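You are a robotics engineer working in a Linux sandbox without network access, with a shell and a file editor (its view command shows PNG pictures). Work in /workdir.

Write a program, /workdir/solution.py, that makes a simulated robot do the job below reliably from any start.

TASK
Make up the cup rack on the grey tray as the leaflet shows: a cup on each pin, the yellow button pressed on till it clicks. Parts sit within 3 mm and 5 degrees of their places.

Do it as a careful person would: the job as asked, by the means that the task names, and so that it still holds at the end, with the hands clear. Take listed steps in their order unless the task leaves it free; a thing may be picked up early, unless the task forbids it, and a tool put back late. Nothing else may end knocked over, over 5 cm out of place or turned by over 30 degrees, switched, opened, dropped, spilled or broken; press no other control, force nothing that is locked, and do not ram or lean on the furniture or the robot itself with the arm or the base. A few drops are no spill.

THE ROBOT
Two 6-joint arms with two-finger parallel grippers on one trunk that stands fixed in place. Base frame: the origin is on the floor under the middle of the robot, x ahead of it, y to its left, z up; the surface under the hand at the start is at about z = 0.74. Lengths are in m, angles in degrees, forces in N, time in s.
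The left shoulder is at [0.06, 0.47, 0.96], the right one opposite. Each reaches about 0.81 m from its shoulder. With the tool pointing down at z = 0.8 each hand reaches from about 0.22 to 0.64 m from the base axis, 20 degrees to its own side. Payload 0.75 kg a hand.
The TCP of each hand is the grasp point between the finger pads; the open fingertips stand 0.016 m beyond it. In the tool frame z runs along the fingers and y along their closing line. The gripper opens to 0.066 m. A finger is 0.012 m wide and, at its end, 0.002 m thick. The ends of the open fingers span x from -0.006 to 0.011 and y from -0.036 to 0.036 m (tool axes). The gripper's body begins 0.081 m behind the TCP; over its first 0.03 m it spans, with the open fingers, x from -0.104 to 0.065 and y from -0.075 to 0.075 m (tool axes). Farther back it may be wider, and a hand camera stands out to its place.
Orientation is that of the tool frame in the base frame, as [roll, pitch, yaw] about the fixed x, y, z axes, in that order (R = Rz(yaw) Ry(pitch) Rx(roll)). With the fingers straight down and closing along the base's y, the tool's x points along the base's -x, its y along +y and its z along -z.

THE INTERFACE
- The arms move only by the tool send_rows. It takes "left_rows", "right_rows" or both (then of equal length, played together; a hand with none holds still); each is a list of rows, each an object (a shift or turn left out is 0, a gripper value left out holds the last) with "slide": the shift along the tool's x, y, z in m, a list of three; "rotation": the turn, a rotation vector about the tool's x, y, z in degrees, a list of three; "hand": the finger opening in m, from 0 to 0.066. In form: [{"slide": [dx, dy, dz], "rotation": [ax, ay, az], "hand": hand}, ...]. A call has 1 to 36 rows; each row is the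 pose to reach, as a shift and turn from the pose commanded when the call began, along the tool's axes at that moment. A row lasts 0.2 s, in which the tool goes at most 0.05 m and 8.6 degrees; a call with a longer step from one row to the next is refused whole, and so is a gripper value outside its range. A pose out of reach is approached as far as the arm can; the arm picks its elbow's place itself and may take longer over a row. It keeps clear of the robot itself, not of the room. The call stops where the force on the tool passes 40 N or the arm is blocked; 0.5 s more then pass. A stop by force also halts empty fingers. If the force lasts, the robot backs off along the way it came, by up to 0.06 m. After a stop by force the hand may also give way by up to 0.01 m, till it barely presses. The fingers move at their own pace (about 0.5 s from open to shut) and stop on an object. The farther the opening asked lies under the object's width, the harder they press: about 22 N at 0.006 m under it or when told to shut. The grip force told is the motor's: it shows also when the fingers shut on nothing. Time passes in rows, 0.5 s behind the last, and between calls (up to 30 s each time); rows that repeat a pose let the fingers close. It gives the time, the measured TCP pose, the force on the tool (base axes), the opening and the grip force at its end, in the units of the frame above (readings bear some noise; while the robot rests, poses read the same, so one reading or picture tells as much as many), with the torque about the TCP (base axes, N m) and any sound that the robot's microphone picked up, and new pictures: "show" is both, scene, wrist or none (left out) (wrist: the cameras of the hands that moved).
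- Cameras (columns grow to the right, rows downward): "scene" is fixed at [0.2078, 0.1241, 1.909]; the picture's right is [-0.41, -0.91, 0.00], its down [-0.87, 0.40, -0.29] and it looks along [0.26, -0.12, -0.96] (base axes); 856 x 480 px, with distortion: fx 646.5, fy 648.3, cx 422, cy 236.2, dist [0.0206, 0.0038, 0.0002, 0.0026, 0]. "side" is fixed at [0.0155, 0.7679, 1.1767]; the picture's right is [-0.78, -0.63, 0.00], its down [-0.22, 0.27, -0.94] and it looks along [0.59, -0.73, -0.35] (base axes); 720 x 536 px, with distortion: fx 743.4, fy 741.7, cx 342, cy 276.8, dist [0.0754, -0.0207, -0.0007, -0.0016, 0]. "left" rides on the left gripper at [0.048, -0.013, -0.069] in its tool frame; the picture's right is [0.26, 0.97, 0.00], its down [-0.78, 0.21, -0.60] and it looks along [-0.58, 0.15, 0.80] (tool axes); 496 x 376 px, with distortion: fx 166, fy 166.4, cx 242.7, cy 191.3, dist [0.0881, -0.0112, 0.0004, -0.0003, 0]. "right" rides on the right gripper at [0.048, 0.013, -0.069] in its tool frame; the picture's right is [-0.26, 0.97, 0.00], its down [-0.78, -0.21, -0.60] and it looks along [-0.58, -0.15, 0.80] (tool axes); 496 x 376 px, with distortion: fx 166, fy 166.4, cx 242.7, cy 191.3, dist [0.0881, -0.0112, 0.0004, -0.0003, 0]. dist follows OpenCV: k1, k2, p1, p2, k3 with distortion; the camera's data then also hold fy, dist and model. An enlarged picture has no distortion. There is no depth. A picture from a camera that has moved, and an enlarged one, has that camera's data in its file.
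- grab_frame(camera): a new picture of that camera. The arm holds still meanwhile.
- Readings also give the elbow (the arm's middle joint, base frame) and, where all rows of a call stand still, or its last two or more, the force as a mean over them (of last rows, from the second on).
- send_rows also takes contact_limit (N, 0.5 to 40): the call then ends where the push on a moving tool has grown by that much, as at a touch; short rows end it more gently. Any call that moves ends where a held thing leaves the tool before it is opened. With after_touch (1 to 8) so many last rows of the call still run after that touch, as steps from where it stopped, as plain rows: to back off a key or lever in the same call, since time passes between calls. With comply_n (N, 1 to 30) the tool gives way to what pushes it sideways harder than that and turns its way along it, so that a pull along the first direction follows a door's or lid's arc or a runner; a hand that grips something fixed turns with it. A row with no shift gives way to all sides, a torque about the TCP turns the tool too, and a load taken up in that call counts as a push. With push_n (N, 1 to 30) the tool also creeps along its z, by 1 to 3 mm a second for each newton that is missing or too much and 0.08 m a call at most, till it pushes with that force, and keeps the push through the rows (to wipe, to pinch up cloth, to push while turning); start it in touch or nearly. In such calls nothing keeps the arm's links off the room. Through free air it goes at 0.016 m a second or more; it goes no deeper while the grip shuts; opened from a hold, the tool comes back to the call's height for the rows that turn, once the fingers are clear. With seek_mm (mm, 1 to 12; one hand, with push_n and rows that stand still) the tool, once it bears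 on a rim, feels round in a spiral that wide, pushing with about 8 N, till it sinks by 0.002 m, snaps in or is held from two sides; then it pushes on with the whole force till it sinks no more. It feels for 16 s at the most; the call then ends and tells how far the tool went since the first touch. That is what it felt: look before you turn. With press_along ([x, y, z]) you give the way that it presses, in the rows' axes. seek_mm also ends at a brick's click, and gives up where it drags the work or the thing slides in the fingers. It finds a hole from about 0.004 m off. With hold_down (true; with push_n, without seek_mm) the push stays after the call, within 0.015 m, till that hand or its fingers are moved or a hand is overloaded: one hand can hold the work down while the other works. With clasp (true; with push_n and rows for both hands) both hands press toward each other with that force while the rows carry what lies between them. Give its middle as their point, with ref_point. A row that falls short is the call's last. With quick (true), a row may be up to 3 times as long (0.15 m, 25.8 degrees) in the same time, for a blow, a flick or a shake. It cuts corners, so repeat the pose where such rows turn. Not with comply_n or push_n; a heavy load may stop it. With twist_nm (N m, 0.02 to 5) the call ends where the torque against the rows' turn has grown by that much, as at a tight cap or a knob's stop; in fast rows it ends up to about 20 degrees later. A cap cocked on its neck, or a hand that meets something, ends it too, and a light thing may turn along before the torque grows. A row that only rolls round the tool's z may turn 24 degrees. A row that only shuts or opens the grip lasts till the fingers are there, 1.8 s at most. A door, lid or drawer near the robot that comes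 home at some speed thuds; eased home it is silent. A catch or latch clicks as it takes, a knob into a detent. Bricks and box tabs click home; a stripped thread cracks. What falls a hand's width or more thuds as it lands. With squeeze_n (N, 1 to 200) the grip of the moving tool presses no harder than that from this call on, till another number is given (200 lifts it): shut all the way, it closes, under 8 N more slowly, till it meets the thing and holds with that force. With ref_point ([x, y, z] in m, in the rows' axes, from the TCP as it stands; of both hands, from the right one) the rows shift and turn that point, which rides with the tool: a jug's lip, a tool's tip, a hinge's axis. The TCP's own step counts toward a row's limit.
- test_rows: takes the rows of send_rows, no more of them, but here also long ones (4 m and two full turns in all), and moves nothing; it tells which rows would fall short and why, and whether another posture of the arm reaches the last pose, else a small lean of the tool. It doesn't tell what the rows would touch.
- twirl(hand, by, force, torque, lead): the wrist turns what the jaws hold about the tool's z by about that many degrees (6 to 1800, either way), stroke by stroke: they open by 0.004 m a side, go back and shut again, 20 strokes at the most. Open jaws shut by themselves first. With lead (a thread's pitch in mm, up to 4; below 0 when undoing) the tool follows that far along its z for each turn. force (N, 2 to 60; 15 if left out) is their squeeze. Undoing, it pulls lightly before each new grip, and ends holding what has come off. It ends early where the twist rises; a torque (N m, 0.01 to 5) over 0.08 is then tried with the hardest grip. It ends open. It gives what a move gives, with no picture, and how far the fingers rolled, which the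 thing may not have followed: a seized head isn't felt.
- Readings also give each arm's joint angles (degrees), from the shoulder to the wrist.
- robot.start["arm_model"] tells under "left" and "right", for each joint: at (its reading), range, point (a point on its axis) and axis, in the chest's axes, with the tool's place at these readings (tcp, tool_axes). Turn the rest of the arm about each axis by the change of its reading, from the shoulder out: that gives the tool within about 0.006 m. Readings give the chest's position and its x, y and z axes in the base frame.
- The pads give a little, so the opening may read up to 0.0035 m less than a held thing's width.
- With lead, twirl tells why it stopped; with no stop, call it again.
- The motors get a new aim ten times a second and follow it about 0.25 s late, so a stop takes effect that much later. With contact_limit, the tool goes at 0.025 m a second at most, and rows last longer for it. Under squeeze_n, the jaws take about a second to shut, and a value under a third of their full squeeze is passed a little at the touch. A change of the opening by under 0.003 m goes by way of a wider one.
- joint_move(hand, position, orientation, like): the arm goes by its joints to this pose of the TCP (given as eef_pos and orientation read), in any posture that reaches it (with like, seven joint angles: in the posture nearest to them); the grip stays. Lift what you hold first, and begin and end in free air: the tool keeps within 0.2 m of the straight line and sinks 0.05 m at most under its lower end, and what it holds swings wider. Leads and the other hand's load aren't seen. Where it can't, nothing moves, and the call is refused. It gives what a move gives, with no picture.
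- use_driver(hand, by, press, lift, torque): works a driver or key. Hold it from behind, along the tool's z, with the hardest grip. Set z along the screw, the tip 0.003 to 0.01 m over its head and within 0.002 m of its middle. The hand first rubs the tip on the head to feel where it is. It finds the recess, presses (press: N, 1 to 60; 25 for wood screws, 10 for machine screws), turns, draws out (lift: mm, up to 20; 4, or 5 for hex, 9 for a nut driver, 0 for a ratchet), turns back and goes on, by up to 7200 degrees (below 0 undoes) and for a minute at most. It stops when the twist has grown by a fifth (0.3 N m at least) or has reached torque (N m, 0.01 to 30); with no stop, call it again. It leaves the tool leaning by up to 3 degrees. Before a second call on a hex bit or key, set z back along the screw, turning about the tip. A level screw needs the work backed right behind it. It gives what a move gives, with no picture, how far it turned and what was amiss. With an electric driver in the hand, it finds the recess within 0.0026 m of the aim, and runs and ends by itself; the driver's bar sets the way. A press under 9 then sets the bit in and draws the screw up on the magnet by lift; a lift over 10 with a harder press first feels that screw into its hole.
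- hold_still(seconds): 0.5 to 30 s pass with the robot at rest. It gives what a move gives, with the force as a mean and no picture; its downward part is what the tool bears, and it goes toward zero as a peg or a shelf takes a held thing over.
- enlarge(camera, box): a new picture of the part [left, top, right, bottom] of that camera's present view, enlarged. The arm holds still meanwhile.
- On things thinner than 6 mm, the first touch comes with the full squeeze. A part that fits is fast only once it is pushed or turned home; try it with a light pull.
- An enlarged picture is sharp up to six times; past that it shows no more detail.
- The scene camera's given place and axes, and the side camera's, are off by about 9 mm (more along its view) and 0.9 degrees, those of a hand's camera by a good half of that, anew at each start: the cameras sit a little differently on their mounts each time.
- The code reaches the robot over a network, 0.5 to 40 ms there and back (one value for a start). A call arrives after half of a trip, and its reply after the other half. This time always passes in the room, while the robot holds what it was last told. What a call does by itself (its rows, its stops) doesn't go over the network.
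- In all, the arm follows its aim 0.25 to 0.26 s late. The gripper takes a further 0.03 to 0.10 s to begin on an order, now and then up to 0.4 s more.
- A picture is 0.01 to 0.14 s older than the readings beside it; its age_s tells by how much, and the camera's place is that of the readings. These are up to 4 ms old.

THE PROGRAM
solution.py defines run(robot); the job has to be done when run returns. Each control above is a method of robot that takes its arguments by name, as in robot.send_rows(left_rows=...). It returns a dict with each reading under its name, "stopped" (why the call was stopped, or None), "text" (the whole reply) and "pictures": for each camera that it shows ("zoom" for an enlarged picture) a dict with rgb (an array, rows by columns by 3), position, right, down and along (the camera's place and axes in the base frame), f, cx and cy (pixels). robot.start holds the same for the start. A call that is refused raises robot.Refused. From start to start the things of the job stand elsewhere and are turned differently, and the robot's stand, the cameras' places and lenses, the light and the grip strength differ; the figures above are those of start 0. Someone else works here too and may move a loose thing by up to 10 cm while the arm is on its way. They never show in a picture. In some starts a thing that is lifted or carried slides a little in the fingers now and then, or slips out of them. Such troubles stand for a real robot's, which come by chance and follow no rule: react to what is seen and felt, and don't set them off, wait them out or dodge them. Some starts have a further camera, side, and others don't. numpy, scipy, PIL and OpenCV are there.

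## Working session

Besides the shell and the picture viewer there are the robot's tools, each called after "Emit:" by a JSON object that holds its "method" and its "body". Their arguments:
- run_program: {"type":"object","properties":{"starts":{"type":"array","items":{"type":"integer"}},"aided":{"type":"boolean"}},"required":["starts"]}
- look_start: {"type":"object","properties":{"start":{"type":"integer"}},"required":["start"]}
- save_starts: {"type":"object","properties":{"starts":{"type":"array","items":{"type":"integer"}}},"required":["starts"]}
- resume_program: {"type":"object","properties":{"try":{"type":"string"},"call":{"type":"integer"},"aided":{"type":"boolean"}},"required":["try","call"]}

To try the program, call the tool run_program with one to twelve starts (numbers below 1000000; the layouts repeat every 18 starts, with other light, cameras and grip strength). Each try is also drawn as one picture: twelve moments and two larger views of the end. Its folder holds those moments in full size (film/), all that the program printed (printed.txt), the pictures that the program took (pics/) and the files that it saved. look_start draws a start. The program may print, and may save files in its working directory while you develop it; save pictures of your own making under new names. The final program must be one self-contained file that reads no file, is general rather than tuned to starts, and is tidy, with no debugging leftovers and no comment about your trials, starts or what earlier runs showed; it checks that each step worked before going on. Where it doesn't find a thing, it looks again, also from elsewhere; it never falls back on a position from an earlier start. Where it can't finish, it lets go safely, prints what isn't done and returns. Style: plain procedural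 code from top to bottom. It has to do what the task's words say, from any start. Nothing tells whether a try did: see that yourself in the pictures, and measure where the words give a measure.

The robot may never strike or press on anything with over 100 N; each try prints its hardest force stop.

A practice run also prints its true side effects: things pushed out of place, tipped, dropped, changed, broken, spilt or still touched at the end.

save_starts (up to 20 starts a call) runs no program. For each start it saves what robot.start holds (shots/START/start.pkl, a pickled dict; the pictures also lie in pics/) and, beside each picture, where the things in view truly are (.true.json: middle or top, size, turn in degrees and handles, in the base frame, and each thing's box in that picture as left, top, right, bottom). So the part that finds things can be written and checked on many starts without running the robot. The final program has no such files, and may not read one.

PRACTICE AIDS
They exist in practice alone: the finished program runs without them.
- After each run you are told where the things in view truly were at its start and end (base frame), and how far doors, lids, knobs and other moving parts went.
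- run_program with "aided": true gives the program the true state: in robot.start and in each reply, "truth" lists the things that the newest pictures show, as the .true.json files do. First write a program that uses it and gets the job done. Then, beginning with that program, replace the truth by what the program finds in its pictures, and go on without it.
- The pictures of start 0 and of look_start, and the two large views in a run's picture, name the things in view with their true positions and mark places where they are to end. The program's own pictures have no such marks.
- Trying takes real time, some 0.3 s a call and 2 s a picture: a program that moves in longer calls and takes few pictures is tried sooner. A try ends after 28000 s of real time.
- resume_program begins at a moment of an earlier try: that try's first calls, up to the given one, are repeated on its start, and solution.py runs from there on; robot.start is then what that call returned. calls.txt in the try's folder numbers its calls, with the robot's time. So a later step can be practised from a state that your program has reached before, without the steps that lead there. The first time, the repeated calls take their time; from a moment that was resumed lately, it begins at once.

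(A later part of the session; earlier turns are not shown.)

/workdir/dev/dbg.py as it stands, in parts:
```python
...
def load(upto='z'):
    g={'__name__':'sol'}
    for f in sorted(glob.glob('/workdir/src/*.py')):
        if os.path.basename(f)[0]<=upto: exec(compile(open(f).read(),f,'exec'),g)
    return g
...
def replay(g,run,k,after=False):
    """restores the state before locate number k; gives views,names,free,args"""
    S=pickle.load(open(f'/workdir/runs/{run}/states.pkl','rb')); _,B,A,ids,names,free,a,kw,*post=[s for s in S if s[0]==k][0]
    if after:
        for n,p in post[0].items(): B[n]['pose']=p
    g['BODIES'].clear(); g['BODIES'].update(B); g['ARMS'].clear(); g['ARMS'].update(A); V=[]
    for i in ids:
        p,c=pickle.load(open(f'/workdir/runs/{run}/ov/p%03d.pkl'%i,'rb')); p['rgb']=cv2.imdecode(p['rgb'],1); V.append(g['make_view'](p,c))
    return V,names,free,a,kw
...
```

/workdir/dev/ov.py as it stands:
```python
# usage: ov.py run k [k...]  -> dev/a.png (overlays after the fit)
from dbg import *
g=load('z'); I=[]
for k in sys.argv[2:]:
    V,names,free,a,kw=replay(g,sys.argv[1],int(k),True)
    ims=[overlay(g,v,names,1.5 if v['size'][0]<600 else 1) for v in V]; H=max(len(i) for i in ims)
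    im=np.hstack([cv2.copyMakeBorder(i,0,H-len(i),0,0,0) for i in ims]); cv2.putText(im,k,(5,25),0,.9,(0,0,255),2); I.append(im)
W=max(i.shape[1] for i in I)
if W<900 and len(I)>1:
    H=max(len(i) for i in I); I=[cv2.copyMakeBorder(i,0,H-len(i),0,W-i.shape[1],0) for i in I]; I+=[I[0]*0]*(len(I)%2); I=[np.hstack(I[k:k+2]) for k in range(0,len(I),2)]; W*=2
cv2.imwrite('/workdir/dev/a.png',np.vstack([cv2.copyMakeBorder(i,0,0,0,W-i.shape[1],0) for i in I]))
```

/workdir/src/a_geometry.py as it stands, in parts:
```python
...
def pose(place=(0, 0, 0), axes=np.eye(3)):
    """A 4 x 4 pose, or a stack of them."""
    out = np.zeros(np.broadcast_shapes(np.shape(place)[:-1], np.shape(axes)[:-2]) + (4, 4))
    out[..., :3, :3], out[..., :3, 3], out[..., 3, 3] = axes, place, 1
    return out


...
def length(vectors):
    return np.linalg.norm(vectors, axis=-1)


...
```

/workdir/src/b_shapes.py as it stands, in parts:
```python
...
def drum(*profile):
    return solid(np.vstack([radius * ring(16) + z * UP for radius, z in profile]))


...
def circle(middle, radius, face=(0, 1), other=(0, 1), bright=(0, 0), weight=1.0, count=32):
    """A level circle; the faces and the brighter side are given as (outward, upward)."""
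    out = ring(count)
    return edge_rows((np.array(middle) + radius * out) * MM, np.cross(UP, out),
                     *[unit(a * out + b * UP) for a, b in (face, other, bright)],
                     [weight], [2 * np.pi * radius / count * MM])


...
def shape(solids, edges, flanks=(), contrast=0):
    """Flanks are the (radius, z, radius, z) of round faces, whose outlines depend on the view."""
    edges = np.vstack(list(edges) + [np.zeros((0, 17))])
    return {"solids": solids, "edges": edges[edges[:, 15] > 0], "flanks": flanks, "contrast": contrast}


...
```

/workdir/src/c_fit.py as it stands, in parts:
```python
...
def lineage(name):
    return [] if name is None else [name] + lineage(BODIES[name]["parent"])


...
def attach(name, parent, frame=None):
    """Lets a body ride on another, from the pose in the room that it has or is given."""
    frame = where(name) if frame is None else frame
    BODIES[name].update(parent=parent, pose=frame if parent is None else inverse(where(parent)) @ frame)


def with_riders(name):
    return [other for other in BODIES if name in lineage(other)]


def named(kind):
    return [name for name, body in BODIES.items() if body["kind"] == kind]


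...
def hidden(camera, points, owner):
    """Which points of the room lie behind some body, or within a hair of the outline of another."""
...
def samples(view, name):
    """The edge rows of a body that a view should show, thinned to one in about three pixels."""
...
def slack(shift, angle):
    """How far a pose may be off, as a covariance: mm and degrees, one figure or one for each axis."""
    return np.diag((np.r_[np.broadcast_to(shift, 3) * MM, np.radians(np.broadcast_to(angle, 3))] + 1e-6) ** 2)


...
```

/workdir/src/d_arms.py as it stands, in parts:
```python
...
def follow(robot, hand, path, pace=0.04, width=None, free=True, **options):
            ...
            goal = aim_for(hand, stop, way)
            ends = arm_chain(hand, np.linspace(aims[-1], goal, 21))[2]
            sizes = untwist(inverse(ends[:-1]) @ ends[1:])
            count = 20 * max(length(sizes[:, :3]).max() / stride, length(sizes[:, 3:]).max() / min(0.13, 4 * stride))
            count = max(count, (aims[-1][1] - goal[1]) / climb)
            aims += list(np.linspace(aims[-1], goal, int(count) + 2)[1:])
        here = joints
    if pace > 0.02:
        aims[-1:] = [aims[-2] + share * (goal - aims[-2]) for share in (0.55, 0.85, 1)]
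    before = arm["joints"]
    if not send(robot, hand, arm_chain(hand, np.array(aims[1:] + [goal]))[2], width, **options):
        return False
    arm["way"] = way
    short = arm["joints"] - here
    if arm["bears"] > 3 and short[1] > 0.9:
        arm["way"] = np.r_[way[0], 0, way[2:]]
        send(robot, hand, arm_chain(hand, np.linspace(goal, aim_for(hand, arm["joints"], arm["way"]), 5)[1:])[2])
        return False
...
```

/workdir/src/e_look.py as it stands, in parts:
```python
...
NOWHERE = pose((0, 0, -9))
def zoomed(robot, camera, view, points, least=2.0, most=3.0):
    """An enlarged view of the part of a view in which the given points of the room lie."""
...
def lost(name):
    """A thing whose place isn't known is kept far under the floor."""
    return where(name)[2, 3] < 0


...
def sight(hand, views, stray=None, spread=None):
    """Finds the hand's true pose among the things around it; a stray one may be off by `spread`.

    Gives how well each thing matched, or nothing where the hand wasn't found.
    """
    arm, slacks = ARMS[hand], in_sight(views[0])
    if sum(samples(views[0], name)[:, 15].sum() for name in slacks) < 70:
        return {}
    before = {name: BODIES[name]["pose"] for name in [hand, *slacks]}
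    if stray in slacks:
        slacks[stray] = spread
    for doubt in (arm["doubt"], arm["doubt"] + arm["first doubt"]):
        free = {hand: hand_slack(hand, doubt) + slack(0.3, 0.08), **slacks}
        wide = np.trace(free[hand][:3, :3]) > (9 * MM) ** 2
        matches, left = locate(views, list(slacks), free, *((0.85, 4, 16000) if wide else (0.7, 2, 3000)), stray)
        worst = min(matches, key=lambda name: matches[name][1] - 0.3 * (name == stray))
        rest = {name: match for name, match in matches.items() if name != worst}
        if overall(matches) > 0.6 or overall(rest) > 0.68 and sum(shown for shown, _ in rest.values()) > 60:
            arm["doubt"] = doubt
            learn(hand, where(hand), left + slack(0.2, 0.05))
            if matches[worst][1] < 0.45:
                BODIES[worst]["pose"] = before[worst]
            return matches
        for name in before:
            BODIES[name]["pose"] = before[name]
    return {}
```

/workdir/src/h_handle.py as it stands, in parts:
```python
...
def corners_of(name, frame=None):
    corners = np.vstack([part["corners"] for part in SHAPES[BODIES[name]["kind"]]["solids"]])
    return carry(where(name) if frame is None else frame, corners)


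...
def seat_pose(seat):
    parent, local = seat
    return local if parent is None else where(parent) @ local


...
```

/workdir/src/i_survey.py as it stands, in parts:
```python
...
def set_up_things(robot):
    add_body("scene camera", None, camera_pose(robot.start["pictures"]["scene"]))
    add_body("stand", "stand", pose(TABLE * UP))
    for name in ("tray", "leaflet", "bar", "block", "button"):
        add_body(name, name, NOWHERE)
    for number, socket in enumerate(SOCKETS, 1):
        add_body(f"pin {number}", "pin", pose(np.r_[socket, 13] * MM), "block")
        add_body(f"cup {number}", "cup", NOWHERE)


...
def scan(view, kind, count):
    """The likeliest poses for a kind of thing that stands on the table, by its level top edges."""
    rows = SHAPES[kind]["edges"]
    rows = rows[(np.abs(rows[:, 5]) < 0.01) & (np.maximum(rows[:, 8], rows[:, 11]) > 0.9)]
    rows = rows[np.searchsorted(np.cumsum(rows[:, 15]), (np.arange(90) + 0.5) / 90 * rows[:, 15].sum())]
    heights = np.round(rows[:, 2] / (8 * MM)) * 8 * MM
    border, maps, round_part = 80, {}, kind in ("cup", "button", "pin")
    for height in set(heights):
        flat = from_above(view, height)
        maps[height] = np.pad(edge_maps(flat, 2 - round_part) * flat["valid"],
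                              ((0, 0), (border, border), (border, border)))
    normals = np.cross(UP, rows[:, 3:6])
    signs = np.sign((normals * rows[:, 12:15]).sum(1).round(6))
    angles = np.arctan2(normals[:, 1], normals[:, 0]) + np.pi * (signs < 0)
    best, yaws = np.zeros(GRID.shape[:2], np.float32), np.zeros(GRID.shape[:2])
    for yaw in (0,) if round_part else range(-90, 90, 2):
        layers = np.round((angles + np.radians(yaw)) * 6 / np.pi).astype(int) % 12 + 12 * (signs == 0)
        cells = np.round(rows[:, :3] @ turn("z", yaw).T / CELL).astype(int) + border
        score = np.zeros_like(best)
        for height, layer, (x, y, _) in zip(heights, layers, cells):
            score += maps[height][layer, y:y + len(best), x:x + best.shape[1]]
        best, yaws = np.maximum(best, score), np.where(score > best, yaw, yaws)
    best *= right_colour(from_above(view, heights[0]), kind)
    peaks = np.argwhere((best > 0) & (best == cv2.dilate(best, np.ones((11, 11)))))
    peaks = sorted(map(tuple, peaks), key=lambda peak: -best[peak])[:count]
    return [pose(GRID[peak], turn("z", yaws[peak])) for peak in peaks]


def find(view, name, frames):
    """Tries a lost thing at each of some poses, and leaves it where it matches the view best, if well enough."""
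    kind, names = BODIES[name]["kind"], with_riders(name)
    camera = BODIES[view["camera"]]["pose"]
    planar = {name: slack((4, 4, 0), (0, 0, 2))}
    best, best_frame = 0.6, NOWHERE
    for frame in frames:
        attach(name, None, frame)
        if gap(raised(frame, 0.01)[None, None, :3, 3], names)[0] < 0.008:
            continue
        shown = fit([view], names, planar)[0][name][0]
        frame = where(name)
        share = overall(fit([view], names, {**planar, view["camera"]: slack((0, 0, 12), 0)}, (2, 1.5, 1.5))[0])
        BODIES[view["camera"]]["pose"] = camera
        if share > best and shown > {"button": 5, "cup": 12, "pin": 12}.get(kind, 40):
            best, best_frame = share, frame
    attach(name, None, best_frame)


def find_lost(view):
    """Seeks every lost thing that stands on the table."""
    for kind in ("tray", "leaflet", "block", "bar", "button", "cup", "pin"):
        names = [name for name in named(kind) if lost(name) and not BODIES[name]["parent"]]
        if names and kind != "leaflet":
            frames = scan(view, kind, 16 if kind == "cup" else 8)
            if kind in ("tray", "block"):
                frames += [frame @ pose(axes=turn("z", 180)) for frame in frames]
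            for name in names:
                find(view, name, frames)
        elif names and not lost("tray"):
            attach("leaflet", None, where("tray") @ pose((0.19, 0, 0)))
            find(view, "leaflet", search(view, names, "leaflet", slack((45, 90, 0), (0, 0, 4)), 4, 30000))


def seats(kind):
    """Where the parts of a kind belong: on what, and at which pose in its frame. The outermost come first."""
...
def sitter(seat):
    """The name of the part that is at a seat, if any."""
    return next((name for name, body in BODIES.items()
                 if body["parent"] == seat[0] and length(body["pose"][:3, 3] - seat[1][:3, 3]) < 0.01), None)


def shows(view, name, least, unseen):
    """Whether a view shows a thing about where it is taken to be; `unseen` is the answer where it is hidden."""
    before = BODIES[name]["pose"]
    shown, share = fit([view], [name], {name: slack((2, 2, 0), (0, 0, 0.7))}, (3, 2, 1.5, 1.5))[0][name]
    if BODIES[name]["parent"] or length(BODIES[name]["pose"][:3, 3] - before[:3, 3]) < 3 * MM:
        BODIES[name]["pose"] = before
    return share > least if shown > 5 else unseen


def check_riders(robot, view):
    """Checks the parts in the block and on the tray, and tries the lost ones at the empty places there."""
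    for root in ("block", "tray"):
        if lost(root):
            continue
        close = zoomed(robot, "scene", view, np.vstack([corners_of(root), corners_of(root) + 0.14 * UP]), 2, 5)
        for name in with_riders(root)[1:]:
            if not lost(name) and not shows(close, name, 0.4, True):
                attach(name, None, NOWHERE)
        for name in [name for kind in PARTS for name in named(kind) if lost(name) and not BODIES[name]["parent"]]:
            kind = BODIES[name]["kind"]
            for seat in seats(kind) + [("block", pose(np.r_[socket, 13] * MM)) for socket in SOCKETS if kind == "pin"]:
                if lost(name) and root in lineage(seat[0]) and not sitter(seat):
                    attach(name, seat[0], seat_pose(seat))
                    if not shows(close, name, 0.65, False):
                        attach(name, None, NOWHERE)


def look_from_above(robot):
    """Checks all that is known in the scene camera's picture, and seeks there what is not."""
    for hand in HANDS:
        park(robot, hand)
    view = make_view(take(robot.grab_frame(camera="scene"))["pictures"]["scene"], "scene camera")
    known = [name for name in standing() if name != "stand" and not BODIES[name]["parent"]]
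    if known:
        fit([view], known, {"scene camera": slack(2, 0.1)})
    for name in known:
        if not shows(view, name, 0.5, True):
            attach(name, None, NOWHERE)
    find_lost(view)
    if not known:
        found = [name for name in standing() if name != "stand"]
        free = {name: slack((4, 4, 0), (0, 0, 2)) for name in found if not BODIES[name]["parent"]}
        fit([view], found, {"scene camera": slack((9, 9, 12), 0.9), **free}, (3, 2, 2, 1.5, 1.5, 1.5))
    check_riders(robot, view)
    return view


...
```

```bash
cd /workdir && python3 - <<'EOF'
import re
def sub(f,a,b):
    s=open(f).read(); assert s.count(a)==1,(f,a,s.count(a)); open(f,'w').write(s.replace(a,b))
sub('src/d_arms.py','''        aims[-1:] = [aims[-2] + share * (goal - aims[-2]) for share in (0.55, 0.85, 1)]
''','''        rows = len(aims) - 1 - min(len(aims) - 1, 2) * np.array([0.68, 0.44, 0.26, 0.13, 0.05, 0])
        aims[max(len(aims) - 2, 1):] = np.transpose([np.interp(rows, range(len(aims)), a) for a in np.transpose(aims)])
''')
sub('src/e_look.py','''    if sum(samples(views[0], name)[:, 15].sum() for name in slacks) < 70:''','''    if sum(samples(view, name)[:, 15].sum() for view in views for name in slacks) < 60:''')
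sub('src/i_survey.py','''    for kind in ("tray", "leaflet", "block", "bar", "button", "cup", "pin"):''','''    for kind in ("tray", "leaflet", "block", "bar", "button", "cup"):''')
sub('src/i_survey.py','''kind in ("cup", "button", "pin")''','''kind in ("cup", "button")''')
sub('src/i_survey.py','''{"button": 5, "cup": 12, "pin": 12}''','''{"button": 5, "cup": 12}''')
s=open('src/i_survey.py').read()
a=s.index('def shows('); b=s.index('def look_from_above')
s=s[:a]+'''def shows(view, name, least, unseen):
    """Whether a view shows a thing about where it is taken to be; `unseen` is the answer where it is hidden."""
    before, rides = BODIES[name]["pose"], BODIES[name]["parent"] is not None
    shown, share = fit([view], [name], {name: slack((2, 2, 0), (rides, rides, 0.7))}, (5, 3, 2, 1.5, 1.5))[0][name]
    if rides or length(BODIES[name]["pose"][:3, 3] - before[:3, 3]) < 3 * MM:
        BODIES[name]["pose"] = before
    return share > least if shown > 5 else unseen


def check_riders(robot, view, root):
    """Checks the parts in the block or on the tray, and tries the lost ones at the empty places there."""
    close = zoomed(robot, "scene", view, np.vstack([corners_of(root), corners_of(root) + 0.14 * UP]), 2, 5)
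    free = {root: slack((3, 3, 0), (0, 0, 1.5)), "scene camera": slack((5, 5, 12), 0.2)}
    before = {name: BODIES[name]["pose"] for name in free}
    fit([close], with_riders(root), free, (9, 7, 5, 3, 2, 1.5))
    for name in sorted(with_riders(root), key=lambda name: -len(lineage(name)))[:-1]:
        if len(with_riders(name)) == 1 and not shows(close, name, 0.33, True):
            attach(name, None, NOWHERE)
    for name in [name for kind in PARTS for name in named(kind) if lost(name) and not BODIES[name]["parent"]]:
        kind = BODIES[name]["kind"]
        for seat in seats(kind) + [("block", pose(np.r_[socket, 13] * MM)) for socket in SOCKETS if kind == "pin"]:
            if lost(name) and root in lineage(seat[0]) and not sitter(seat):
                attach(name, seat[0], seat_pose(seat))
                if not shows(close, name, 0.52, False):
                    attach(name, None, NOWHERE)
    for name in free:
        BODIES[name]["pose"] = before[name]


'''+s[b:]
s=s.replace('''    check_riders(robot, view)
''','''    for root in ("block", "tray"):
        if not lost(root):
            check_riders(robot, view, root)
''')
open('src/i_survey.py','w').write(s)
EOF
cat > dev/t20.py <<'EOF'
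# offline: rider shares in the survey zooms, present and absent
from dbg import *
import pickle,re,copy
g=load('z'); B=g['BODIES']
for run in sys.argv[1:]:
    S=pickle.load(open(f'/workdir/runs/{run}/states.pkl','rb'))
    for s in [s for s in S if s[5]=={}][::2][:9]:
        V,*_=replay(g,run,s[0]); out=[]
        for off,root in((1,'block'),(2,'tray')):
            p,c=pickle.load(open(f'/workdir/runs/{run}/ov/p%03d.pkl'%(s[3][0]+off),'rb')); p['rgb']=cv2.imdecode(p['rgb'],1); v=g['make_view'](p,c)
            cam=B['scene camera']['pose']
            g['fit']([v],g['with_riders'](root),{root:g['slack']((3,3,0),(0,0,1.5)),'scene camera':g['slack']((5,5,12),0.2)},(9,7,5,3,2,1.5))
            def sh(n):
                b=B[n]['pose']; r=g['fit']([v],[n],{n:g['slack']((2,2,0),(1,1,.7))},(5,3,2,1.5,1.5))[0][n]; B[n]['pose']=b; return r
            for n in g['with_riders'](root)[1:]:
                if len(g['with_riders'](n))==1: out.append('%s%s:%.2f'%(n[:3],n[-1],sh(n)[1]))
            for kind in g['PARTS']:
                for seat in g['seats'](kind)+[('block',g['pose'](np.r_[k,13]*1e-3)) for k in g['SOCKETS'] if kind=='pin']:
                    if root in g['lineage'](seat[0]) and not g['sitter'](seat):
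                        g['add_body']('x',kind,seat[1],seat[0]); out.append('(%s %.2f)'%(kind[:3],sh('x')[1])); del B['x']
            B['scene camera']['pose']=cam; out.append('|')
        print(run[-2:],s[0],*out)
EOF
cd dev && time python3 t20.py 017_start19 017_start22 017_start26 017_start32 | cut -c1-260
```

```text
19 1 pin1:0.79 pin2:0.83 pin3:0.83 pin4:0.78 pin5:0.78 | (bar 0.23) (but 0.30) |
19 17 pin1:0.80 pin2:0.83 pin3:0.83 pin4:0.79 pin5:0.79 | barr:0.61 (but 0.32) (pin 0.20) (pin 0.19) (pin 0.16) (pin 0.13) (pin 0.17) |
19 49 pin1:0.78 pin2:0.82 pin4:0.77 pin5:0.80 (pin 0.11) | butn:0.62 pin3:0.80 (pin 0.20) (pin 0.19) (pin 0.16) (pin 0.16) (cup 0.10) |
19 71 pin1:0.76 pin4:0.79 (pin 0.03) (pin 0.12) (pin 0.08) | butn:0.62 pin2:0.82 pin3:0.81 pin5:0.84 (pin 0.14) (pin 0.14) (cup 0.13) (cup 0.07) (cup 0.10) |
19 97 (pin 0.04) (pin 0.03) (pin 0.12) (pin 0.07) (pin 0.09) | butn:0.61 pin1:0.86 pin2:0.82 pin3:0.82 pin4:0.84 pin5:0.84 (cup 0.11) (cup 0.07) (cup 0.11) (cup 0.10) (cup 0.13) |
19 112 (pin 0.04) (pin 0.03) (pin 0.11) (pin 0.06) (pin 0.09) | butn:0.61 pin1:0.86 pin2:0.82 cup3:0.70 pin4:0.84 pin5:0.83 (cup 0.12) (cup 0.10) (cup 0.10) (cup 0.12) |
19 120 (pin 0.04) (pin 0.03) (pin 0.11) (pin 0.06) (pin 0.10) | butn:0.61 pin1:0.86 pin2:0.82 cup3:0.70 pin4:0.84 pin5:0.83 (cup 0.10) (cup 0.11) (cup 0.11) (cup 0.12) |
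19 136 (pin 0.03) (pin 0.03) (pin 0.11) (pin 0.05) (pin 0.09) | butn:0.63 pin1:0.85 pin2:0.82 cup3:0.70 pin4:0.86 cup5:0.72 (cup 0.10) (cup 0.09) (cup 0.11) |
19 159 (pin 0.04) (pin 0.03) (pin 0.11) (pin 0.05) (pin 0.08) | butn:0.63 pin1:0.84 cup3:0.70 pin4:0.83 cup4:0.69 cup5:0.71 (cup 0.12) (cup 0.09) |
22 1 pin1:0.76 pin2:0.71 pin3:0.71 pin4:0.75 pin5:0.81 | (bar 0.26) (but 0.24) |
22 19 pin1:0.77 pin2:0.73 (pin 0.74) (pin 0.74) (pin 0.81) | barr:0.83 (but 0.23) (pin 0.11) (pin 0.08) (pin 0.12) (pin 0.08) (pin 0.08) |
22 46 (pin 0.79) (pin 0.73) (pin 0.63) (pin 0.73) (pin 0.81) | barr:0.83 butn:0.64 (pin 0.10) (pin 0.08) (pin 0.11) (pin 0.07) (pin 0.06) |
22 60 (pin 0.81) (pin 0.72) (pin 0.68) (pin 0.72) (pin 0.80) | barr:0.83 butn:0.64 (pin 0.12) (pin 0.11) (pin 0.08) (pin 0.07) (pin 0.08) |
22 74 (pin 0.80) (pin 0.72) (pin 0.61) (pin 0.76) (pin 0.80) | barr:0.84 butn:0.64 (pin 0.12) (pin 0.11) (pin 0.08) (pin 0.08) (pin 0.08) |
22 88 (pin 0.80) (pin 0.71) (pin 0.72) (pin 0.75) (pin 0.81) | barr:0.84 butn:0.64 (pin 0.09) (pin 0.13) (pin 0.07) (pin 0.08) (pin 0.07) |
26 1 pin1:0.78 pin2:0.73 pin3:0.74 pin4:0.79 pin5:0.81 | (bar 0.21) (but 0.28) |
26 10 pin1:0.79 pin2:0.74 pin3:0.73 pin4:0.79 pin5:0.81 | (bar 0.22) (but 0.30) |
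26 22 pin1:0.79 pin2:0.72 pin3:0.74 pin4:0.81 pin5:0.84 | barr:0.75 (but 0.31) (pin 0.16) (pin 0.17) (pin 0.11) (pin 0.09) (pin 0.07) |
26 24 pin1:0.80 pin2:0.71 pin3:0.73 pin4:0.81 pin5:0.83 | barr:0.76 (but 0.33) (pin 0.15) (pin 0.18) (pin 0.09) (pin 0.09) (pin 0.08) |
26 26 pin1:0.80 pin2:0.73 pin3:0.73 pin4:0.80 pin5:0.84 | barr:0.73 (but 0.32) (pin 0.15) (pin 0.17) (pin 0.09) (pin 0.09) (pin 0.09) |
26 28 pin1:0.80 pin2:0.71 pin3:0.74 pin4:0.81 pin5:0.83 | barr:0.72 (but 0.35) (pin 0.14) (pin 0.15) (pin 0.12) (pin 0.10) (pin 0.08) |
32 1 pin1:0.79 pin2:0.76 pin3:0.81 pin4:0.78 pin5:0.77 | (bar 0.25) (but 0.27) |
32 10 pin1:0.80 pin2:0.77 pin3:0.82 pin4:0.78 pin5:0.77 | (bar 0.26) (but 0.25) |
32 32 pin1:0.79 pin2:0.78 pin3:0.82 pin4:0.80 pin5:0.77 | barr:0.75 (but 0.25) (pin 0.11) (pin 0.13) (pin 0.11) (pin 0.15) (pin 0.17) |
32 54 pin1:0.79 pin2:0.79 pin4:0.79 pin5:0.79 (pin 0.02) | butn:0.61 pin3:0.74 (pin 0.13) (pin 0.14) (pin 0.14) (pin 0.14) (cup 0.09) |
32 76 pin1:0.76 pin2:0.77 pin4:0.78 (pin 0.03) (pin 0.03) | butn:0.60 pin3:0.84 pin5:0.75 (pin 0.12) (pin 0.11) (pin 0.15) (cup 0.15) (cup 0.07) |
32 102 pin1:0.77 pin2:0.79 (pin 0.03) (pin 0.05) (pin 0.03) | butn:0.61 pin3:0.84 pin4:0.78 pin5:0.82 (pin 0.16) (pin 0.16) (cup 0.13) (cup 0.10) (cup 0.10) |
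32 129 (pin 0.08) (pin 0.03) (pin 0.03) (pin 0.05) (pin 0.03) | butn:0.62 pin3:0.89 pin5:0.74 (pin 0.33) (pin 0.38) (pin 0.32) (cup 0.12) (cup 0.11) |
32 144 (pin 0.08) (pin 0.03) (pin 0.03) (pin 0.04) (pin 0.03) | pin1:0.84 pin2:0.82 pin3:0.79 (but 0.60) (pin 0.16) (pin 0.77) (cup 0.14) (cup 0.12) (cup 0.11) |
32 158 (pin 0.08) (pin 0.03) (pin 0.03) (pin 0.05) (pin 0.03) | pin1:0.84 pin2:0.82 pin3:0.81 pin4:0.78 (but 0.59) (pin 0.15) (cup 0.12) (cup 0.12) (cup 0.12) (cup 0.06) |
real	0m7.799s
user	0m7.589s
sys	0m0.132s
```

```bash
cd /workdir && grep -h "locate \(pin\|cup\|bar\|button\)" runs/017_*/trace.txt | awk '{k=$5; v=($6 ~ /^0\./)?$6:$7; n[k]++; if(v<0.55) b[k]++; if (!(k in m) || v<m[k]) m[k]=v} END{for(k in n) print k,n[k],b[k]+0,m[k]}'; grep -n "try_plan\|<< lower\|<< approach F\|travel (F\|off_seat" runs/017_start19/trace.txt | cut -c1-150 | sed -n 1,200p | awk '/>> try_plan/{printf "\n"} {sub(/^[0-9]+:\[[0-9]+ c[0-9]+ [0-9]+s\] /,""); gsub(/array/,""); printf "%s | ", $0}' | cut -c1-330
```

```text
pin 56 0 0.71
cup 24 1 0.53
button 16 1 0.52
bar 16 0 0.70

>> try_plan cost=3.4 hand=right name=bar height=10 lean=20 turn=0 seat tray [ 0.  0. 20.] | << off_seat bar 0.3 [-0.2  0.1  0.1  0.1 -0.4] | << lower (True, ([-0.2,  0.1,  0.1,  0.1, -0.4])) | << off_seat bar 0.6 [-0.2  0.2 -0.3  0.1  0. ] | << try_plan (True, 'bar') | 
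>> try_plan cost=2.2 hand=right name=button height=10 lean=5 turn=-10.5 seat tray [-46.2 105.   18. ] | << off_seat button 2.2 [ 1.7  0.5  1.2 -0.2 -0.4] | << lower (True, ([ 1.7,  0.5,  1.2, -0.2, -0.4])) | << off_seat button 2.4 [ 1.7  0.3 -1.6  0.1  0.1] | << try_plan (True, 'button') | 
>> try_plan cost=0.1 hand=right name=pin 3 height=100 lean=20 turn=23.3 seat bar [   0. -140.    1.] | << off_seat pin 3 1.8 [ 0.6  0.8 -1.4  0.3  0. ] | << lower (True, ([ 0.6,  0.8, -1.4,  0.3,  0. ])) | << off_seat pin 3 2.1 [ 1.2  1.  -1.4  0.2 -0.4] | << try_plan (True, 'pin 3') | 
>> try_plan cost=0.4 hand=right name=pin 5 height=100 lean=20 turn=16.1 seat bar [  0. -70.   1.] | << off_seat pin 5 1.3 [ 0.5 -0.3 -1.1 -0.1 -0.2] | << lower (True, ([ 0.5, -0.3, -1.1, -0.1, -0.2])) | << off_seat pin 5 2.0 [ 1.  -0.1 -1.7  0.  -0.1] | << try_plan (True, 'pin 5') | 
>> try_plan cost=0.4 hand=right name=pin 2 height=100 lean=20 turn=12.4 seat bar [0. 0. 1.] | << off_seat pin 2 1.7 [ 1.   0.5 -1.3  0.4 -0.1] | << lower (True, ([ 1. ,  0.5, -1.3,  0.4, -0.1])) | << off_seat pin 2 2.0 [ 1.3  0.4 -1.5  0.1 -0.1] | << try_plan (True, 'pin 2') | 
>> try_plan cost=0.4 hand=right name=pin 4 height=100 lean=20 turn=65.8 seat bar [ 0. 70.  1.] | << off_seat pin 4 1.3 [ 0.4  0.9 -0.8  0.1 -0.5] | << lower (True, ([ 0.4,  0.9, -0.8,  0.1, -0.5])) | << off_seat pin 4 2.0 [ 0.4  1.  -1.7  0.1  0.1] | << try_plan (True, 'pin 4') | 
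>> try_plan cost=0.3 hand=right name=pin 1 height=100 lean=20 turn=53.6 seat bar [  0. 140.   1.] | << off_seat pin 1 0.6 [ 0.2  0.5 -0.3 -0.1  0.2] | << lower (True, ([ 0.2,  0.5, -0.3, -0.1,  0.2])) | << off_seat pin 1 1.4 [ 0.6  1.  -0.8  0.3  0.1] | << try_plan (True, 'pin 1') | 
>> try_plan cost=0.4 hand=right name=cup 3 height=76 lean=20 turn=-47.4 seat pin 3 [ 0.  0. 58.] | << off_seat cup 3 1.7 [ 0.8  0.5 -1.4 -0.4  0.6] | << lower (True, ([ 0.8,  0.5, -1.4, -0.4,  0.6])) | << off_seat cup 3 2.0 [ 0.7  0.5 -1.8 -0.4  1.3] | << try_plan (True, 'cup 3') | 
>> try_plan cost=1.6 hand=right name=cup 5 height=76 lean=33 turn=5.6 seat pin 5 [ 0.  0. 58.] | << approach False | << try_plan (False, 'cup 5') | 
>> try_plan cost=3.8 hand=right name=cup 5 height=76 lean=27 turn=-7.3 seat pin 5 [ 0.  0. 58.] | << approach False | << try_plan (False, 'cup 5') | 
>> try_plan cost=5.0 hand=right name=cup 5 height=76 lean=37 turn=-99.3 seat pin 5 [ 0.  0. 58.] | << approach False | << try_plan (False, 'cup 5') | 
>> try_plan cost=6.7 hand=right name=cup 5 height=76 lean=33 turn=5.7 seat pin 5 [ 0.  0. 58.] | << off_seat cup 5 2.8 [ 1.9 -1.8 -0.8 -0.9 -0. ] | << lower (True, ([ 1.9, -1.8, -0.8, -0.9, -0. ])) | << off_seat cup 5 2.3 [ 1.8 -1.5  0.2 -0.5  0.1] | << try_plan (True, 'cup 5') | 
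>> try_plan cost=5.4 hand=left name=cup 1 height=76 lean=20 turn=-24.4 seat None [350.   0. 740.] | << approach False | << try_plan (False, 'cup 1') | 
>> try_plan cost=5.5 hand=left name=cup 4 height=76 lean=20 turn=-22.4 seat None [350.   0. 740.] | << off_seat cup 4 1.0 [-0.8  0.4  0.4  0.2  0.3] | << lower (True, ([-0.8,  0.4,  0.4,  0.2,  0.3])) | << off_seat cup 4 1.8 [-0.3  0.5 -1.7  0.8  0.4] | << try_plan (True, 'cup 4') | 
>> try_plan cost=0.4 hand=right name=cup 4 height=76 lean=20 turn=11.4 seat pin 2 [ 0.  0. 58.] | << off_seat cup 4 3.9 [-1.3  3.3 -1.6 -0.8  0.2] | << lower (True, ([-1.3,  3.3, -1.6, -0.8,  0.2])) | << off_seat cup 4 3.2 [-1.3  2.  -2.2 -1.5  0.6] | << try_plan (True, 'cup 4') | 
>> try_plan cost=3.3 hand=left name=cup 2 height=76 lean=41 turn=-27.4 seat pin 4 [ 0.  0. 58.] | << off_seat cup 2 0.6 [-0.1  0.5 -0.1  0.7  0.9] | << lower (True, ([-0.1,  0.5, -0.1,  0.7,  0.9])) | << off_seat cup 2 0.8 [-0.2  0.4 -0.6  1.2  0.7] | << try_plan (True, 'cup 2') | 
>> try_plan cost=1.7 hand=left name=cup 1 height=76 lean=27 turn=6.7 seat pin 1 [ 0.  0. 58.] | << off_seat cup 1 3.5 [-0.6 -3.4 -0.8 -0.5  0.4] | << lower (True, ([-0.6, -3.4, -0.8, -0.5,  0.4])) | << off_seat cup 1 3.2 [-0.8 -2.6 -1.7  1.   0.9] | << try_plan (True, 'cup 1') | 
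```

```bash
cd /workdir && cat runs/017_start19/printed.txt | head; ls runs/017_start19/film runs/017_start19/pics | head -24; sed -n '/name=cup 5 height=76 lean=33 turn=5.6/,/lean=27/p' runs/017_start19/trace.txt | cut -c1-200; sed -n '/name=cup 1 height=76 lean=20 turn=-24.4/,/<< try_plan/p' runs/017_start19/trace.txt | cut -c1-200
```

```text
runs/017_start19/film:
00_0s.png
01_43s.png
02_89s.png
03_150s.png
04_230s.png
05_305s.png
06_428s.png
07_506s.png
08_594s.png
09_684s.png
10_766s.png
11_823s.png

runs/017_start19/pics:
000_left.json
000_left.png
000_right.json
000_right.png
000_scene.json
000_scene.png
000_side.json
000_side.png
006_scene.json
[108 c338 688s] >> try_plan cost=1.6 hand=right name=cup 5 height=76 lean=33 turn=5.6 seat pin 5 [ 0.  0. 58.]
[108 c339 694s]     send_rows r {'n': 36} t487 [ 242.1   23.7 1070.9] F [-4.6, -9.8, -3.7] w58.6 0.1   
[108 c340 696s]     send_rows r {'n': 10} t489 [285.  148.2 868.6] F [-5.5, -13.9, 1.3] w58.6 0.0   
[108 c340 696s]       err [ 2.5  1.6 -1. ] dq [  1.2   4.6  -5.8 -13.7  -2.1   6.2] q [69. 47. 58.  3. 42. -2.] way [ 1  1 -1  1 -1  1]
[108 c340 696s] << travel (True, 'right')
[109 c342 699s]   locate right 0.70 step [-0.3  0.5 -0.7  0.1 -0.2 -0. ] sd [1.1 1.3 0.8 0.2 0.2 0.2] cup 1:52/0.7 cup 4:17/0.9 cup 5:306/0.7
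[109 c343 700s]     send_rows r {'n': 2} t491 [285.8 152.  861.3] F [-6.0, -15.6, 0.0] w58.6 0.1   
[109 c343 700s]       err [ 0.5 -0.5  0.7] dq [ 0.1  0.5 -3.4 -3.9  5.5 -5.1] q [69. 49. 56.  4. 43. -3.] way [-1  1 -1  1  1 -1]
[109 c344 702s]     send_rows r {'n': 4} t492 [291.  167.1 835.5] F [-7.4, -17.0, 0.8] w58.6 0.1   
[109 c344 702s]       err [ 0.7 -0.6 -1. ] dq [-0.4  0.9 -0.4 -1.5  1.   0.4] q [69. 56. 49.  4. 44. -3.] way [-1  1 -1  1  1  1]
[110 c346 704s]   locate right 0.53 step [ 0.   0.2  0.   0.1  0.  -0.1] sd [0.8 1.  0.6 0.2 0.3 0.3] cup 1:39/0.6 cup 5:328/0.5
[111 c346 705s]   locate right 0.54 step [ 0.7  0.5 -1.2  0.2 -1.  -0.2] sd [1.2 1.4 0.8 0.4 0.2 0.6] cup 1:39/0.5 cup 5:327/0.5
[111 c347 707s]     send_rows r {'n': 7} t495 [283.  144.9 878.4] F [5.9, 16.6, -3.1] w58.6 0.0   
[111 c347 707s]       err [0.8 3.9 1.1] dq [ 0.2  5.2 -9.9  1.9 -1.2 -1.6] q [69. 46. 59.  4. 42. -3.] way [-1 -1  1  1 -1 -1]
[111 c347 707s] << approach False
[111 c347 707s] << pick False
[111 c347 707s] << try_plan (False, 'cup 5')
[111 c348 713s]     send_rows r {'n': 36} t503 [ 354.  -604.3 1108.7] F [6.3, -2.8, 4.0] w58.6 0.0   
[111 c349 715s]     send_rows r {'n': 14} t506 [ 174.1 -759.5 1064.4] F [-1.0, 6.8, -3.4] w58.6 0.0   
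[111 c349 715s]       err [ 2.9  6.1 -5.8] dq [-1.1 -5.8 16.1 15.4 -5.2 -2.5] q [-71. -15. 106.   3.  81.   2.] way [-1  1 -1  1 -1 -1]
[111 c349 715s] << travel (True, 'right')
[112 c352 721s] == survey tray:100/0.69 leaflet:99/0.84 block:56/0.83 cup 1:21/0.89 cup 2:21/0.89 cup 4:19/0.86 cup 5:22/0.84 bar:248/0.61 button:44/0.61 pin 1:106/0.82 pin 2:109/0.80 pin 3:12/0.57 cu
[112 c352 721s] >> try_plan cost=3.8 hand=right name=cup 5 height=76 lean=27 turn=-7.3 seat pin 5 [ 0.  0. 58.]
[132 c417 863s] >> try_plan cost=5.4 hand=left name=cup 1 height=76 lean=20 turn=-24.4 seat None [350.   0. 740.]
[132 c418 869s]     send_rows l {'n': 30} t621 [453.6 205.  888.4] F [1.6, 0.6, 3.4] w58.0 0.0   
[132 c418 869s]       err [  5.9 -10.7  15.4] dq [ -6.   -6.7 -17.8  -3.    2.6  -1.5] q [-34.  17. 104.   0.  37.  -5.] way [-1  1 -1  1 -1 -1]
[132 c418 869s] << travel (True, 'left')
[133 c420 872s]   locate left 0.67 step [ 0.4  1.8 -2.4 -0.1  0.  -0. ] sd [1.2 1.  0.6 0.1 0.2 0.2] tray:95/0.9 bar:42/0.7 button:44/0.6 pin 1:9/0.7 cup 1:296/0.7 cup 2:41/0.6 pin 4:7/0.7 cup 4:56/0.
[133 c421 874s]     send_rows l {'n': 5} t623 [450.9 208.5 862.7] F [0.7, -1.6, 3.9] w58.0 0.0   
[133 c421 874s]       err [ 0.1 -3.5  1.1] dq [-3.5  1.4 -4.4  0.2  1.6 -4.9] q [-34.  20. 105.   1.  35.  -6.] way [ 1  1  1  1 -1 -1]
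[133 c422 875s]     send_rows l {'n': 3} t624 [451.4 210.3 865. ] F [6.6, -6.2, -2.8] w58.0 0.0   
[133 c422 875s]       err [ 0.6 -1.7  2.3] dq [-0.5 -1.5 -2.  -3.6  0.1  7.7] q [-34.  19. 106.   0.  35.  -4.] way [ 1 -1  1  1 -1  1]
[133 c423 876s]     send_rows l {'n': 5} t626 [457.8 207.8 832.4] F [-6.5, 5.1, 2.1] w58.0 0.1   
[133 c423 876s]       err [-1.3  1.4 -2.1] dq [ 0.9  0.4  4.2 -1.8 -3.  -0.2] q [-33.  24. 105.   0.  32.  -5.] way [ 1  1 -1  1 -1 -1]
[134 c425 878s]   locate left 0.58 step [ 0.5 -0.2  0.6 -0.  -0.3  0. ] sd [0.9 0.8 0.4 0.1 0.1 0.2] tray:31/0.8 button:26/0.4 cup 1:328/0.6 cup 2:50/0.5 cup 4:79/0.6
[135 c425 880s]   locate left 0.58 step [ 0.9 -0.4  0.4 -0.1 -0.5  0. ] sd [1.1 1.  0.5 0.2 0.1 0.3] tray:31/0.8 button:27/0.4 cup 1:328/0.6 cup 2:52/0.5 cup 4:81/0.6
[135 c426 883s]     send_rows l {'n': 7} t630 [443.7 218.2 881.1] F [8.4, -7.3, -2.6] w58.0 0.0   
[135 c426 883s]       err [0.1 0.7 1.7] dq [ 1.2 -1.5 -2.  -1.7  5.5 -0.1] q [-33.  16. 107.   0.  38.  -5.] way [ 1 -1  1  1  1 -1]
[135 c426 883s] << approach False
[135 c426 883s] << pick False
[135 c426 883s] << try_plan (False, 'cup 1')
```

```bash
cd /workdir/dev && python3 ov.py 017_start19 109 110 134
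```

```text
(no output)
```

View /workdir/dev/a.png

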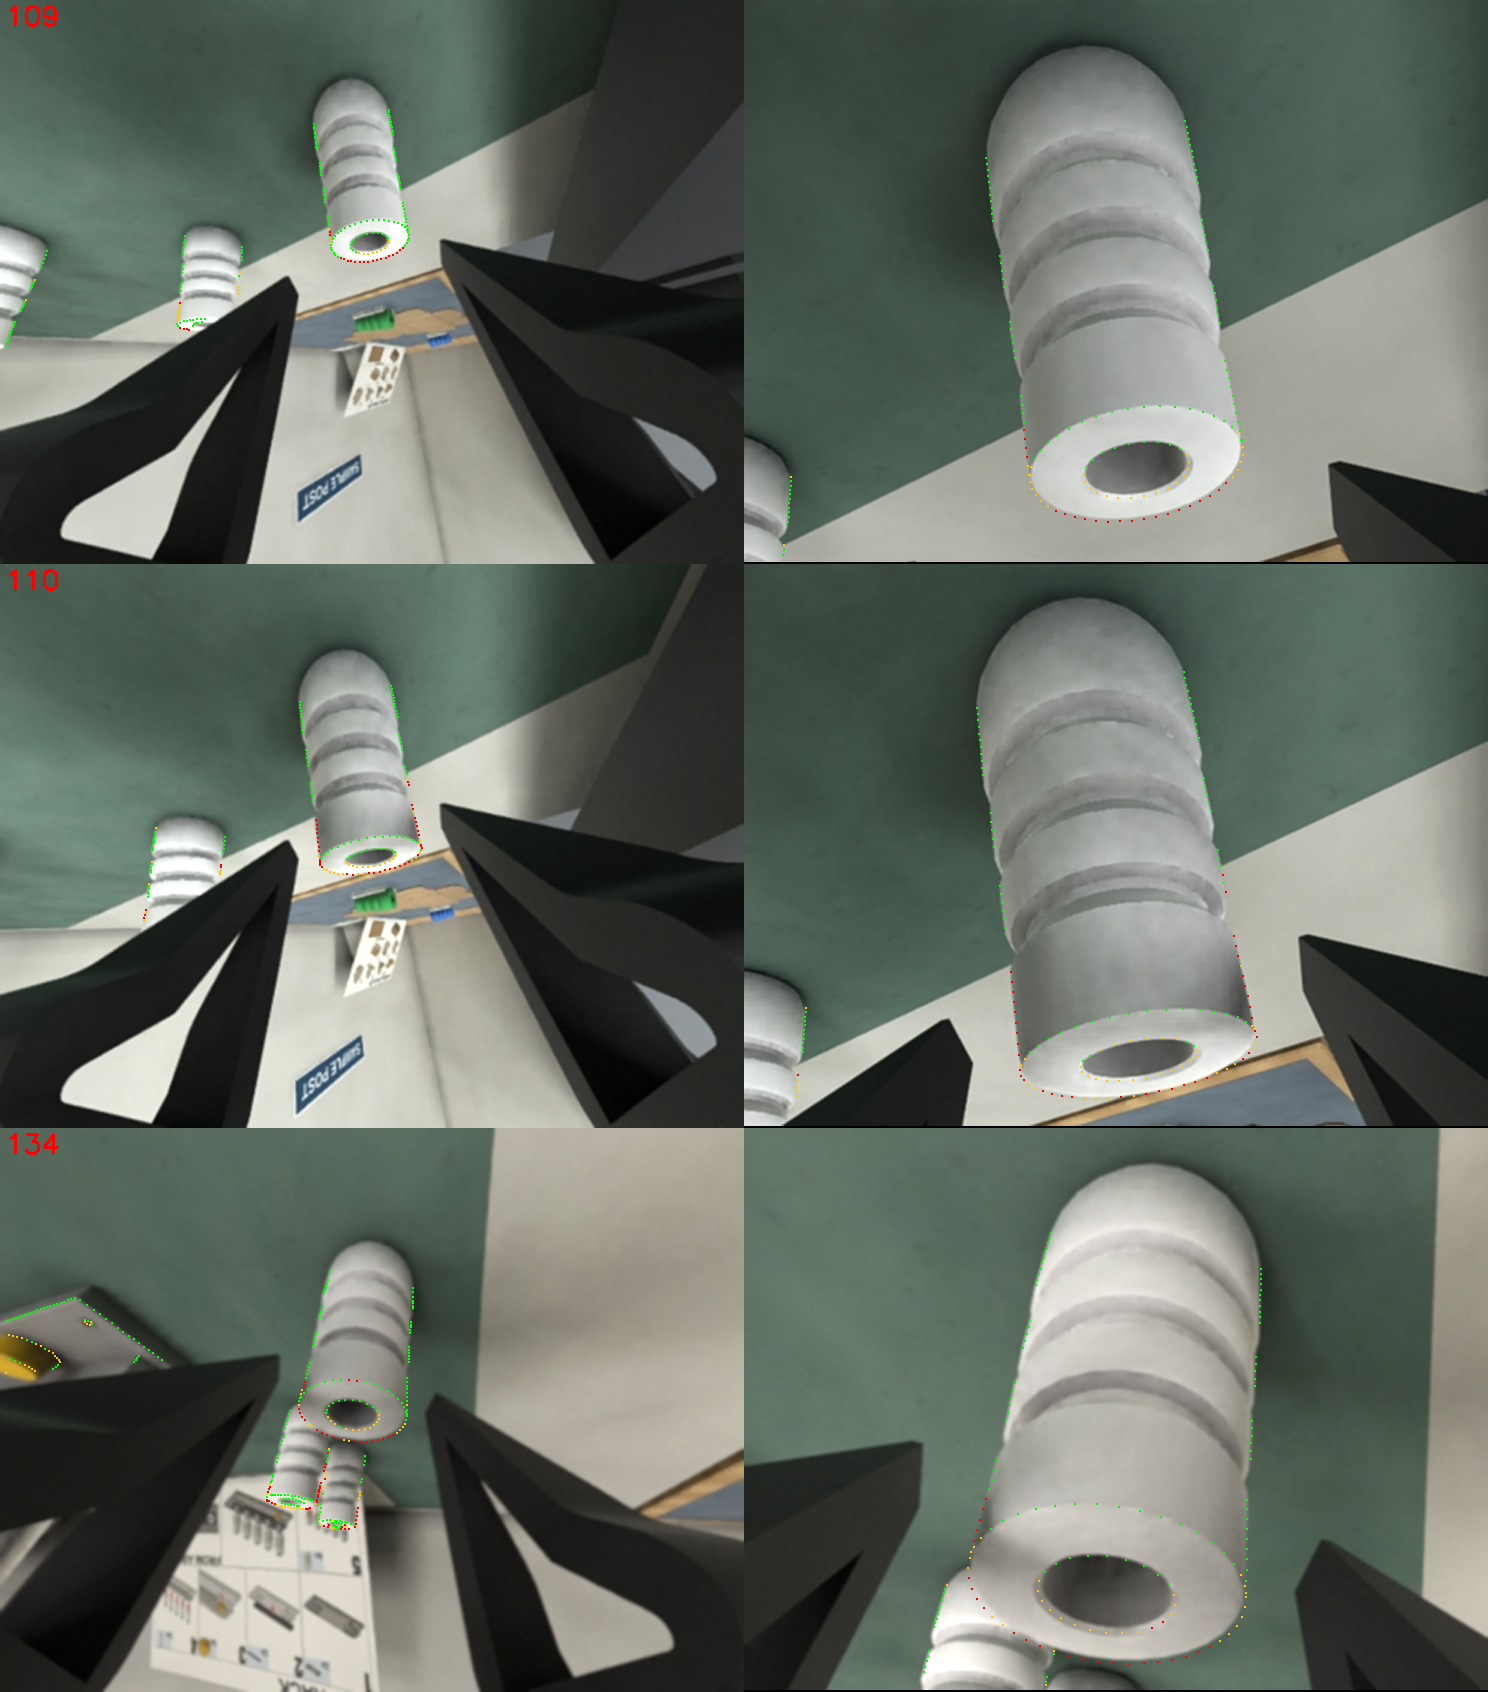

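```bash
cd /workdir/dev && cat > t21.py <<'EOF'
# tune the cup / button edge models on recorded close views
from dbg import *
import pickle,copy
g=load('z'); B=g['BODIES']; circle,shape,drum=g['circle'],g['shape'],g['drum']
kind=sys.argv[1]; cases=[]
for run in sys.argv[2:]:
    S=pickle.load(open(f'/workdir/runs/{run}/states.pkl','rb'))
    for s in S:
        if len(s[3])==2 and s[5]:
            V,names,*_=replay(g,run,s[0],True)
            w=[(g['samples'](V[1],n)[:,15].sum(),n) for n in names if B[n]['kind']==kind]
            if w and max(w)[0]>(150 if kind=='cup' else 70): cases.append((run,s[0],V,max(w)[1],copy.deepcopy(B)))
cases=cases[::max(1,len(cases)//26)]; print(len(cases))
def cup(p):
    bands=[(p[0],68.5,p[1],87.5),(p[2],50,p[2]-.4,61),(p[3],32.5,p[3]-.3,43),(p[4],4,p[4]-.3,25)]
    return shape([drum((19.8,88),(22.5,4),(21,0))],[circle((0,0,p[5]),p[6],(0,1),(1,0),count=48),circle((0,0,p[7]),p[8],bright=(1,0),count=24),circle((0,0,p[9]),p[10],(1,0),(1,0),count=48)],bands)
def button(p):
    return shape([drum((13,0),(13,14),(11.5,16))],[circle((0,0,p[0]),p[1],(1,0),(1,0),count=40),circle((0,0,p[2]),p[3],(1,0),(1,0),count=40),circle((0,0,p[4]),p[5],(-1,.4),(-1,.4),count=40)],[(p[6],1,p[6],14)])
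make,p={'cup':(cup,[20.1,19.9,21,21.7,22.9,88,19.9,88,9.9,2,22.6]),'button':(button,[0,13,15.5,12.3,15.5,12.3,13])}[kind]
def score(sh):
    if sh: g['SHAPES'][kind]=sh
    out=[]
    for run,k,V,n,b in cases:
        B.clear(); B.update({a:dict(c) for a,c in b.items() if a==n or a[:4] in('left','righ') or a in g['lineage'](n) or a in b[n].values() or c['kind']!='cup'} if 0 else {a:dict(c) for a,c in b.items()})
        out.append(g['fit'](V,[n],{n:g['slack'](1,1)},(3,2,1.5))[0][n][1])
    return np.array(out)
s=score(None); print('old',s.mean(),np.sort(s)[:6]); s=score(make(p)); best=s.mean(); print('new',best,np.sort(s)[:6])
for step in(.4,.2):
    for i in range(len(p)):
        for d in(step,-step):
            while True:
                q=list(p); q[i]=round(q[i]+d,2); s=score(make(q))
                if s.mean()>best+.001: best,p=s.mean(),q
                else: break
    print(step,best,p,np.sort(score(make(p)))[:6],flush=True)
EOF
(timeout 560 python3 t21.py cup 017_start19 > cup.log 2>&1 &) ; timeout 560 python3 t21.py button 017_start19 017_start22 017_start32 > but.log 2>&1; sleep 20; cat cup.log but.log
```

```text
39
old 0.6227336658977654 [0.51 0.52 0.53 0.53 0.54 0.54]
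new 0.6915560873159241 [0.54 0.58 0.59 0.62 0.63 0.64]
0.4 0.7565274621190279 [20.5, 19.9, 21, 21.7, 22.9, 88, 19.9, 87.2, 9.9, 0.4, 22.6] [0.66 0.66 0.67 0.67 0.69 0.7 ]
0.2 0.8797636564436763 [20.5, 19.9, 21.2, 21.9, 23.1, 88, 19.7, 87.2, 9.9, 0.4, 20.8] [0.72 0.78 0.81 0.81 0.81 0.81]
33
old 0.69450837889957 [0.54 0.6  0.61 0.62 0.63 0.63]
new 0.683746357870751 [0.53 0.56 0.59 0.6  0.6  0.61]
0.4 0.7362177631571605 [-0.4, 13, 15.9, 11.9, 15.1, 11.9, 13] [0.43 0.46 0.54 0.67 0.68 0.69]
0.2 0.8282930845463642 [0.0, 13, 15.7, 11.7, 15.7, 11.5, 13] [0.43 0.48 0.65 0.76 0.77 0.77]
```

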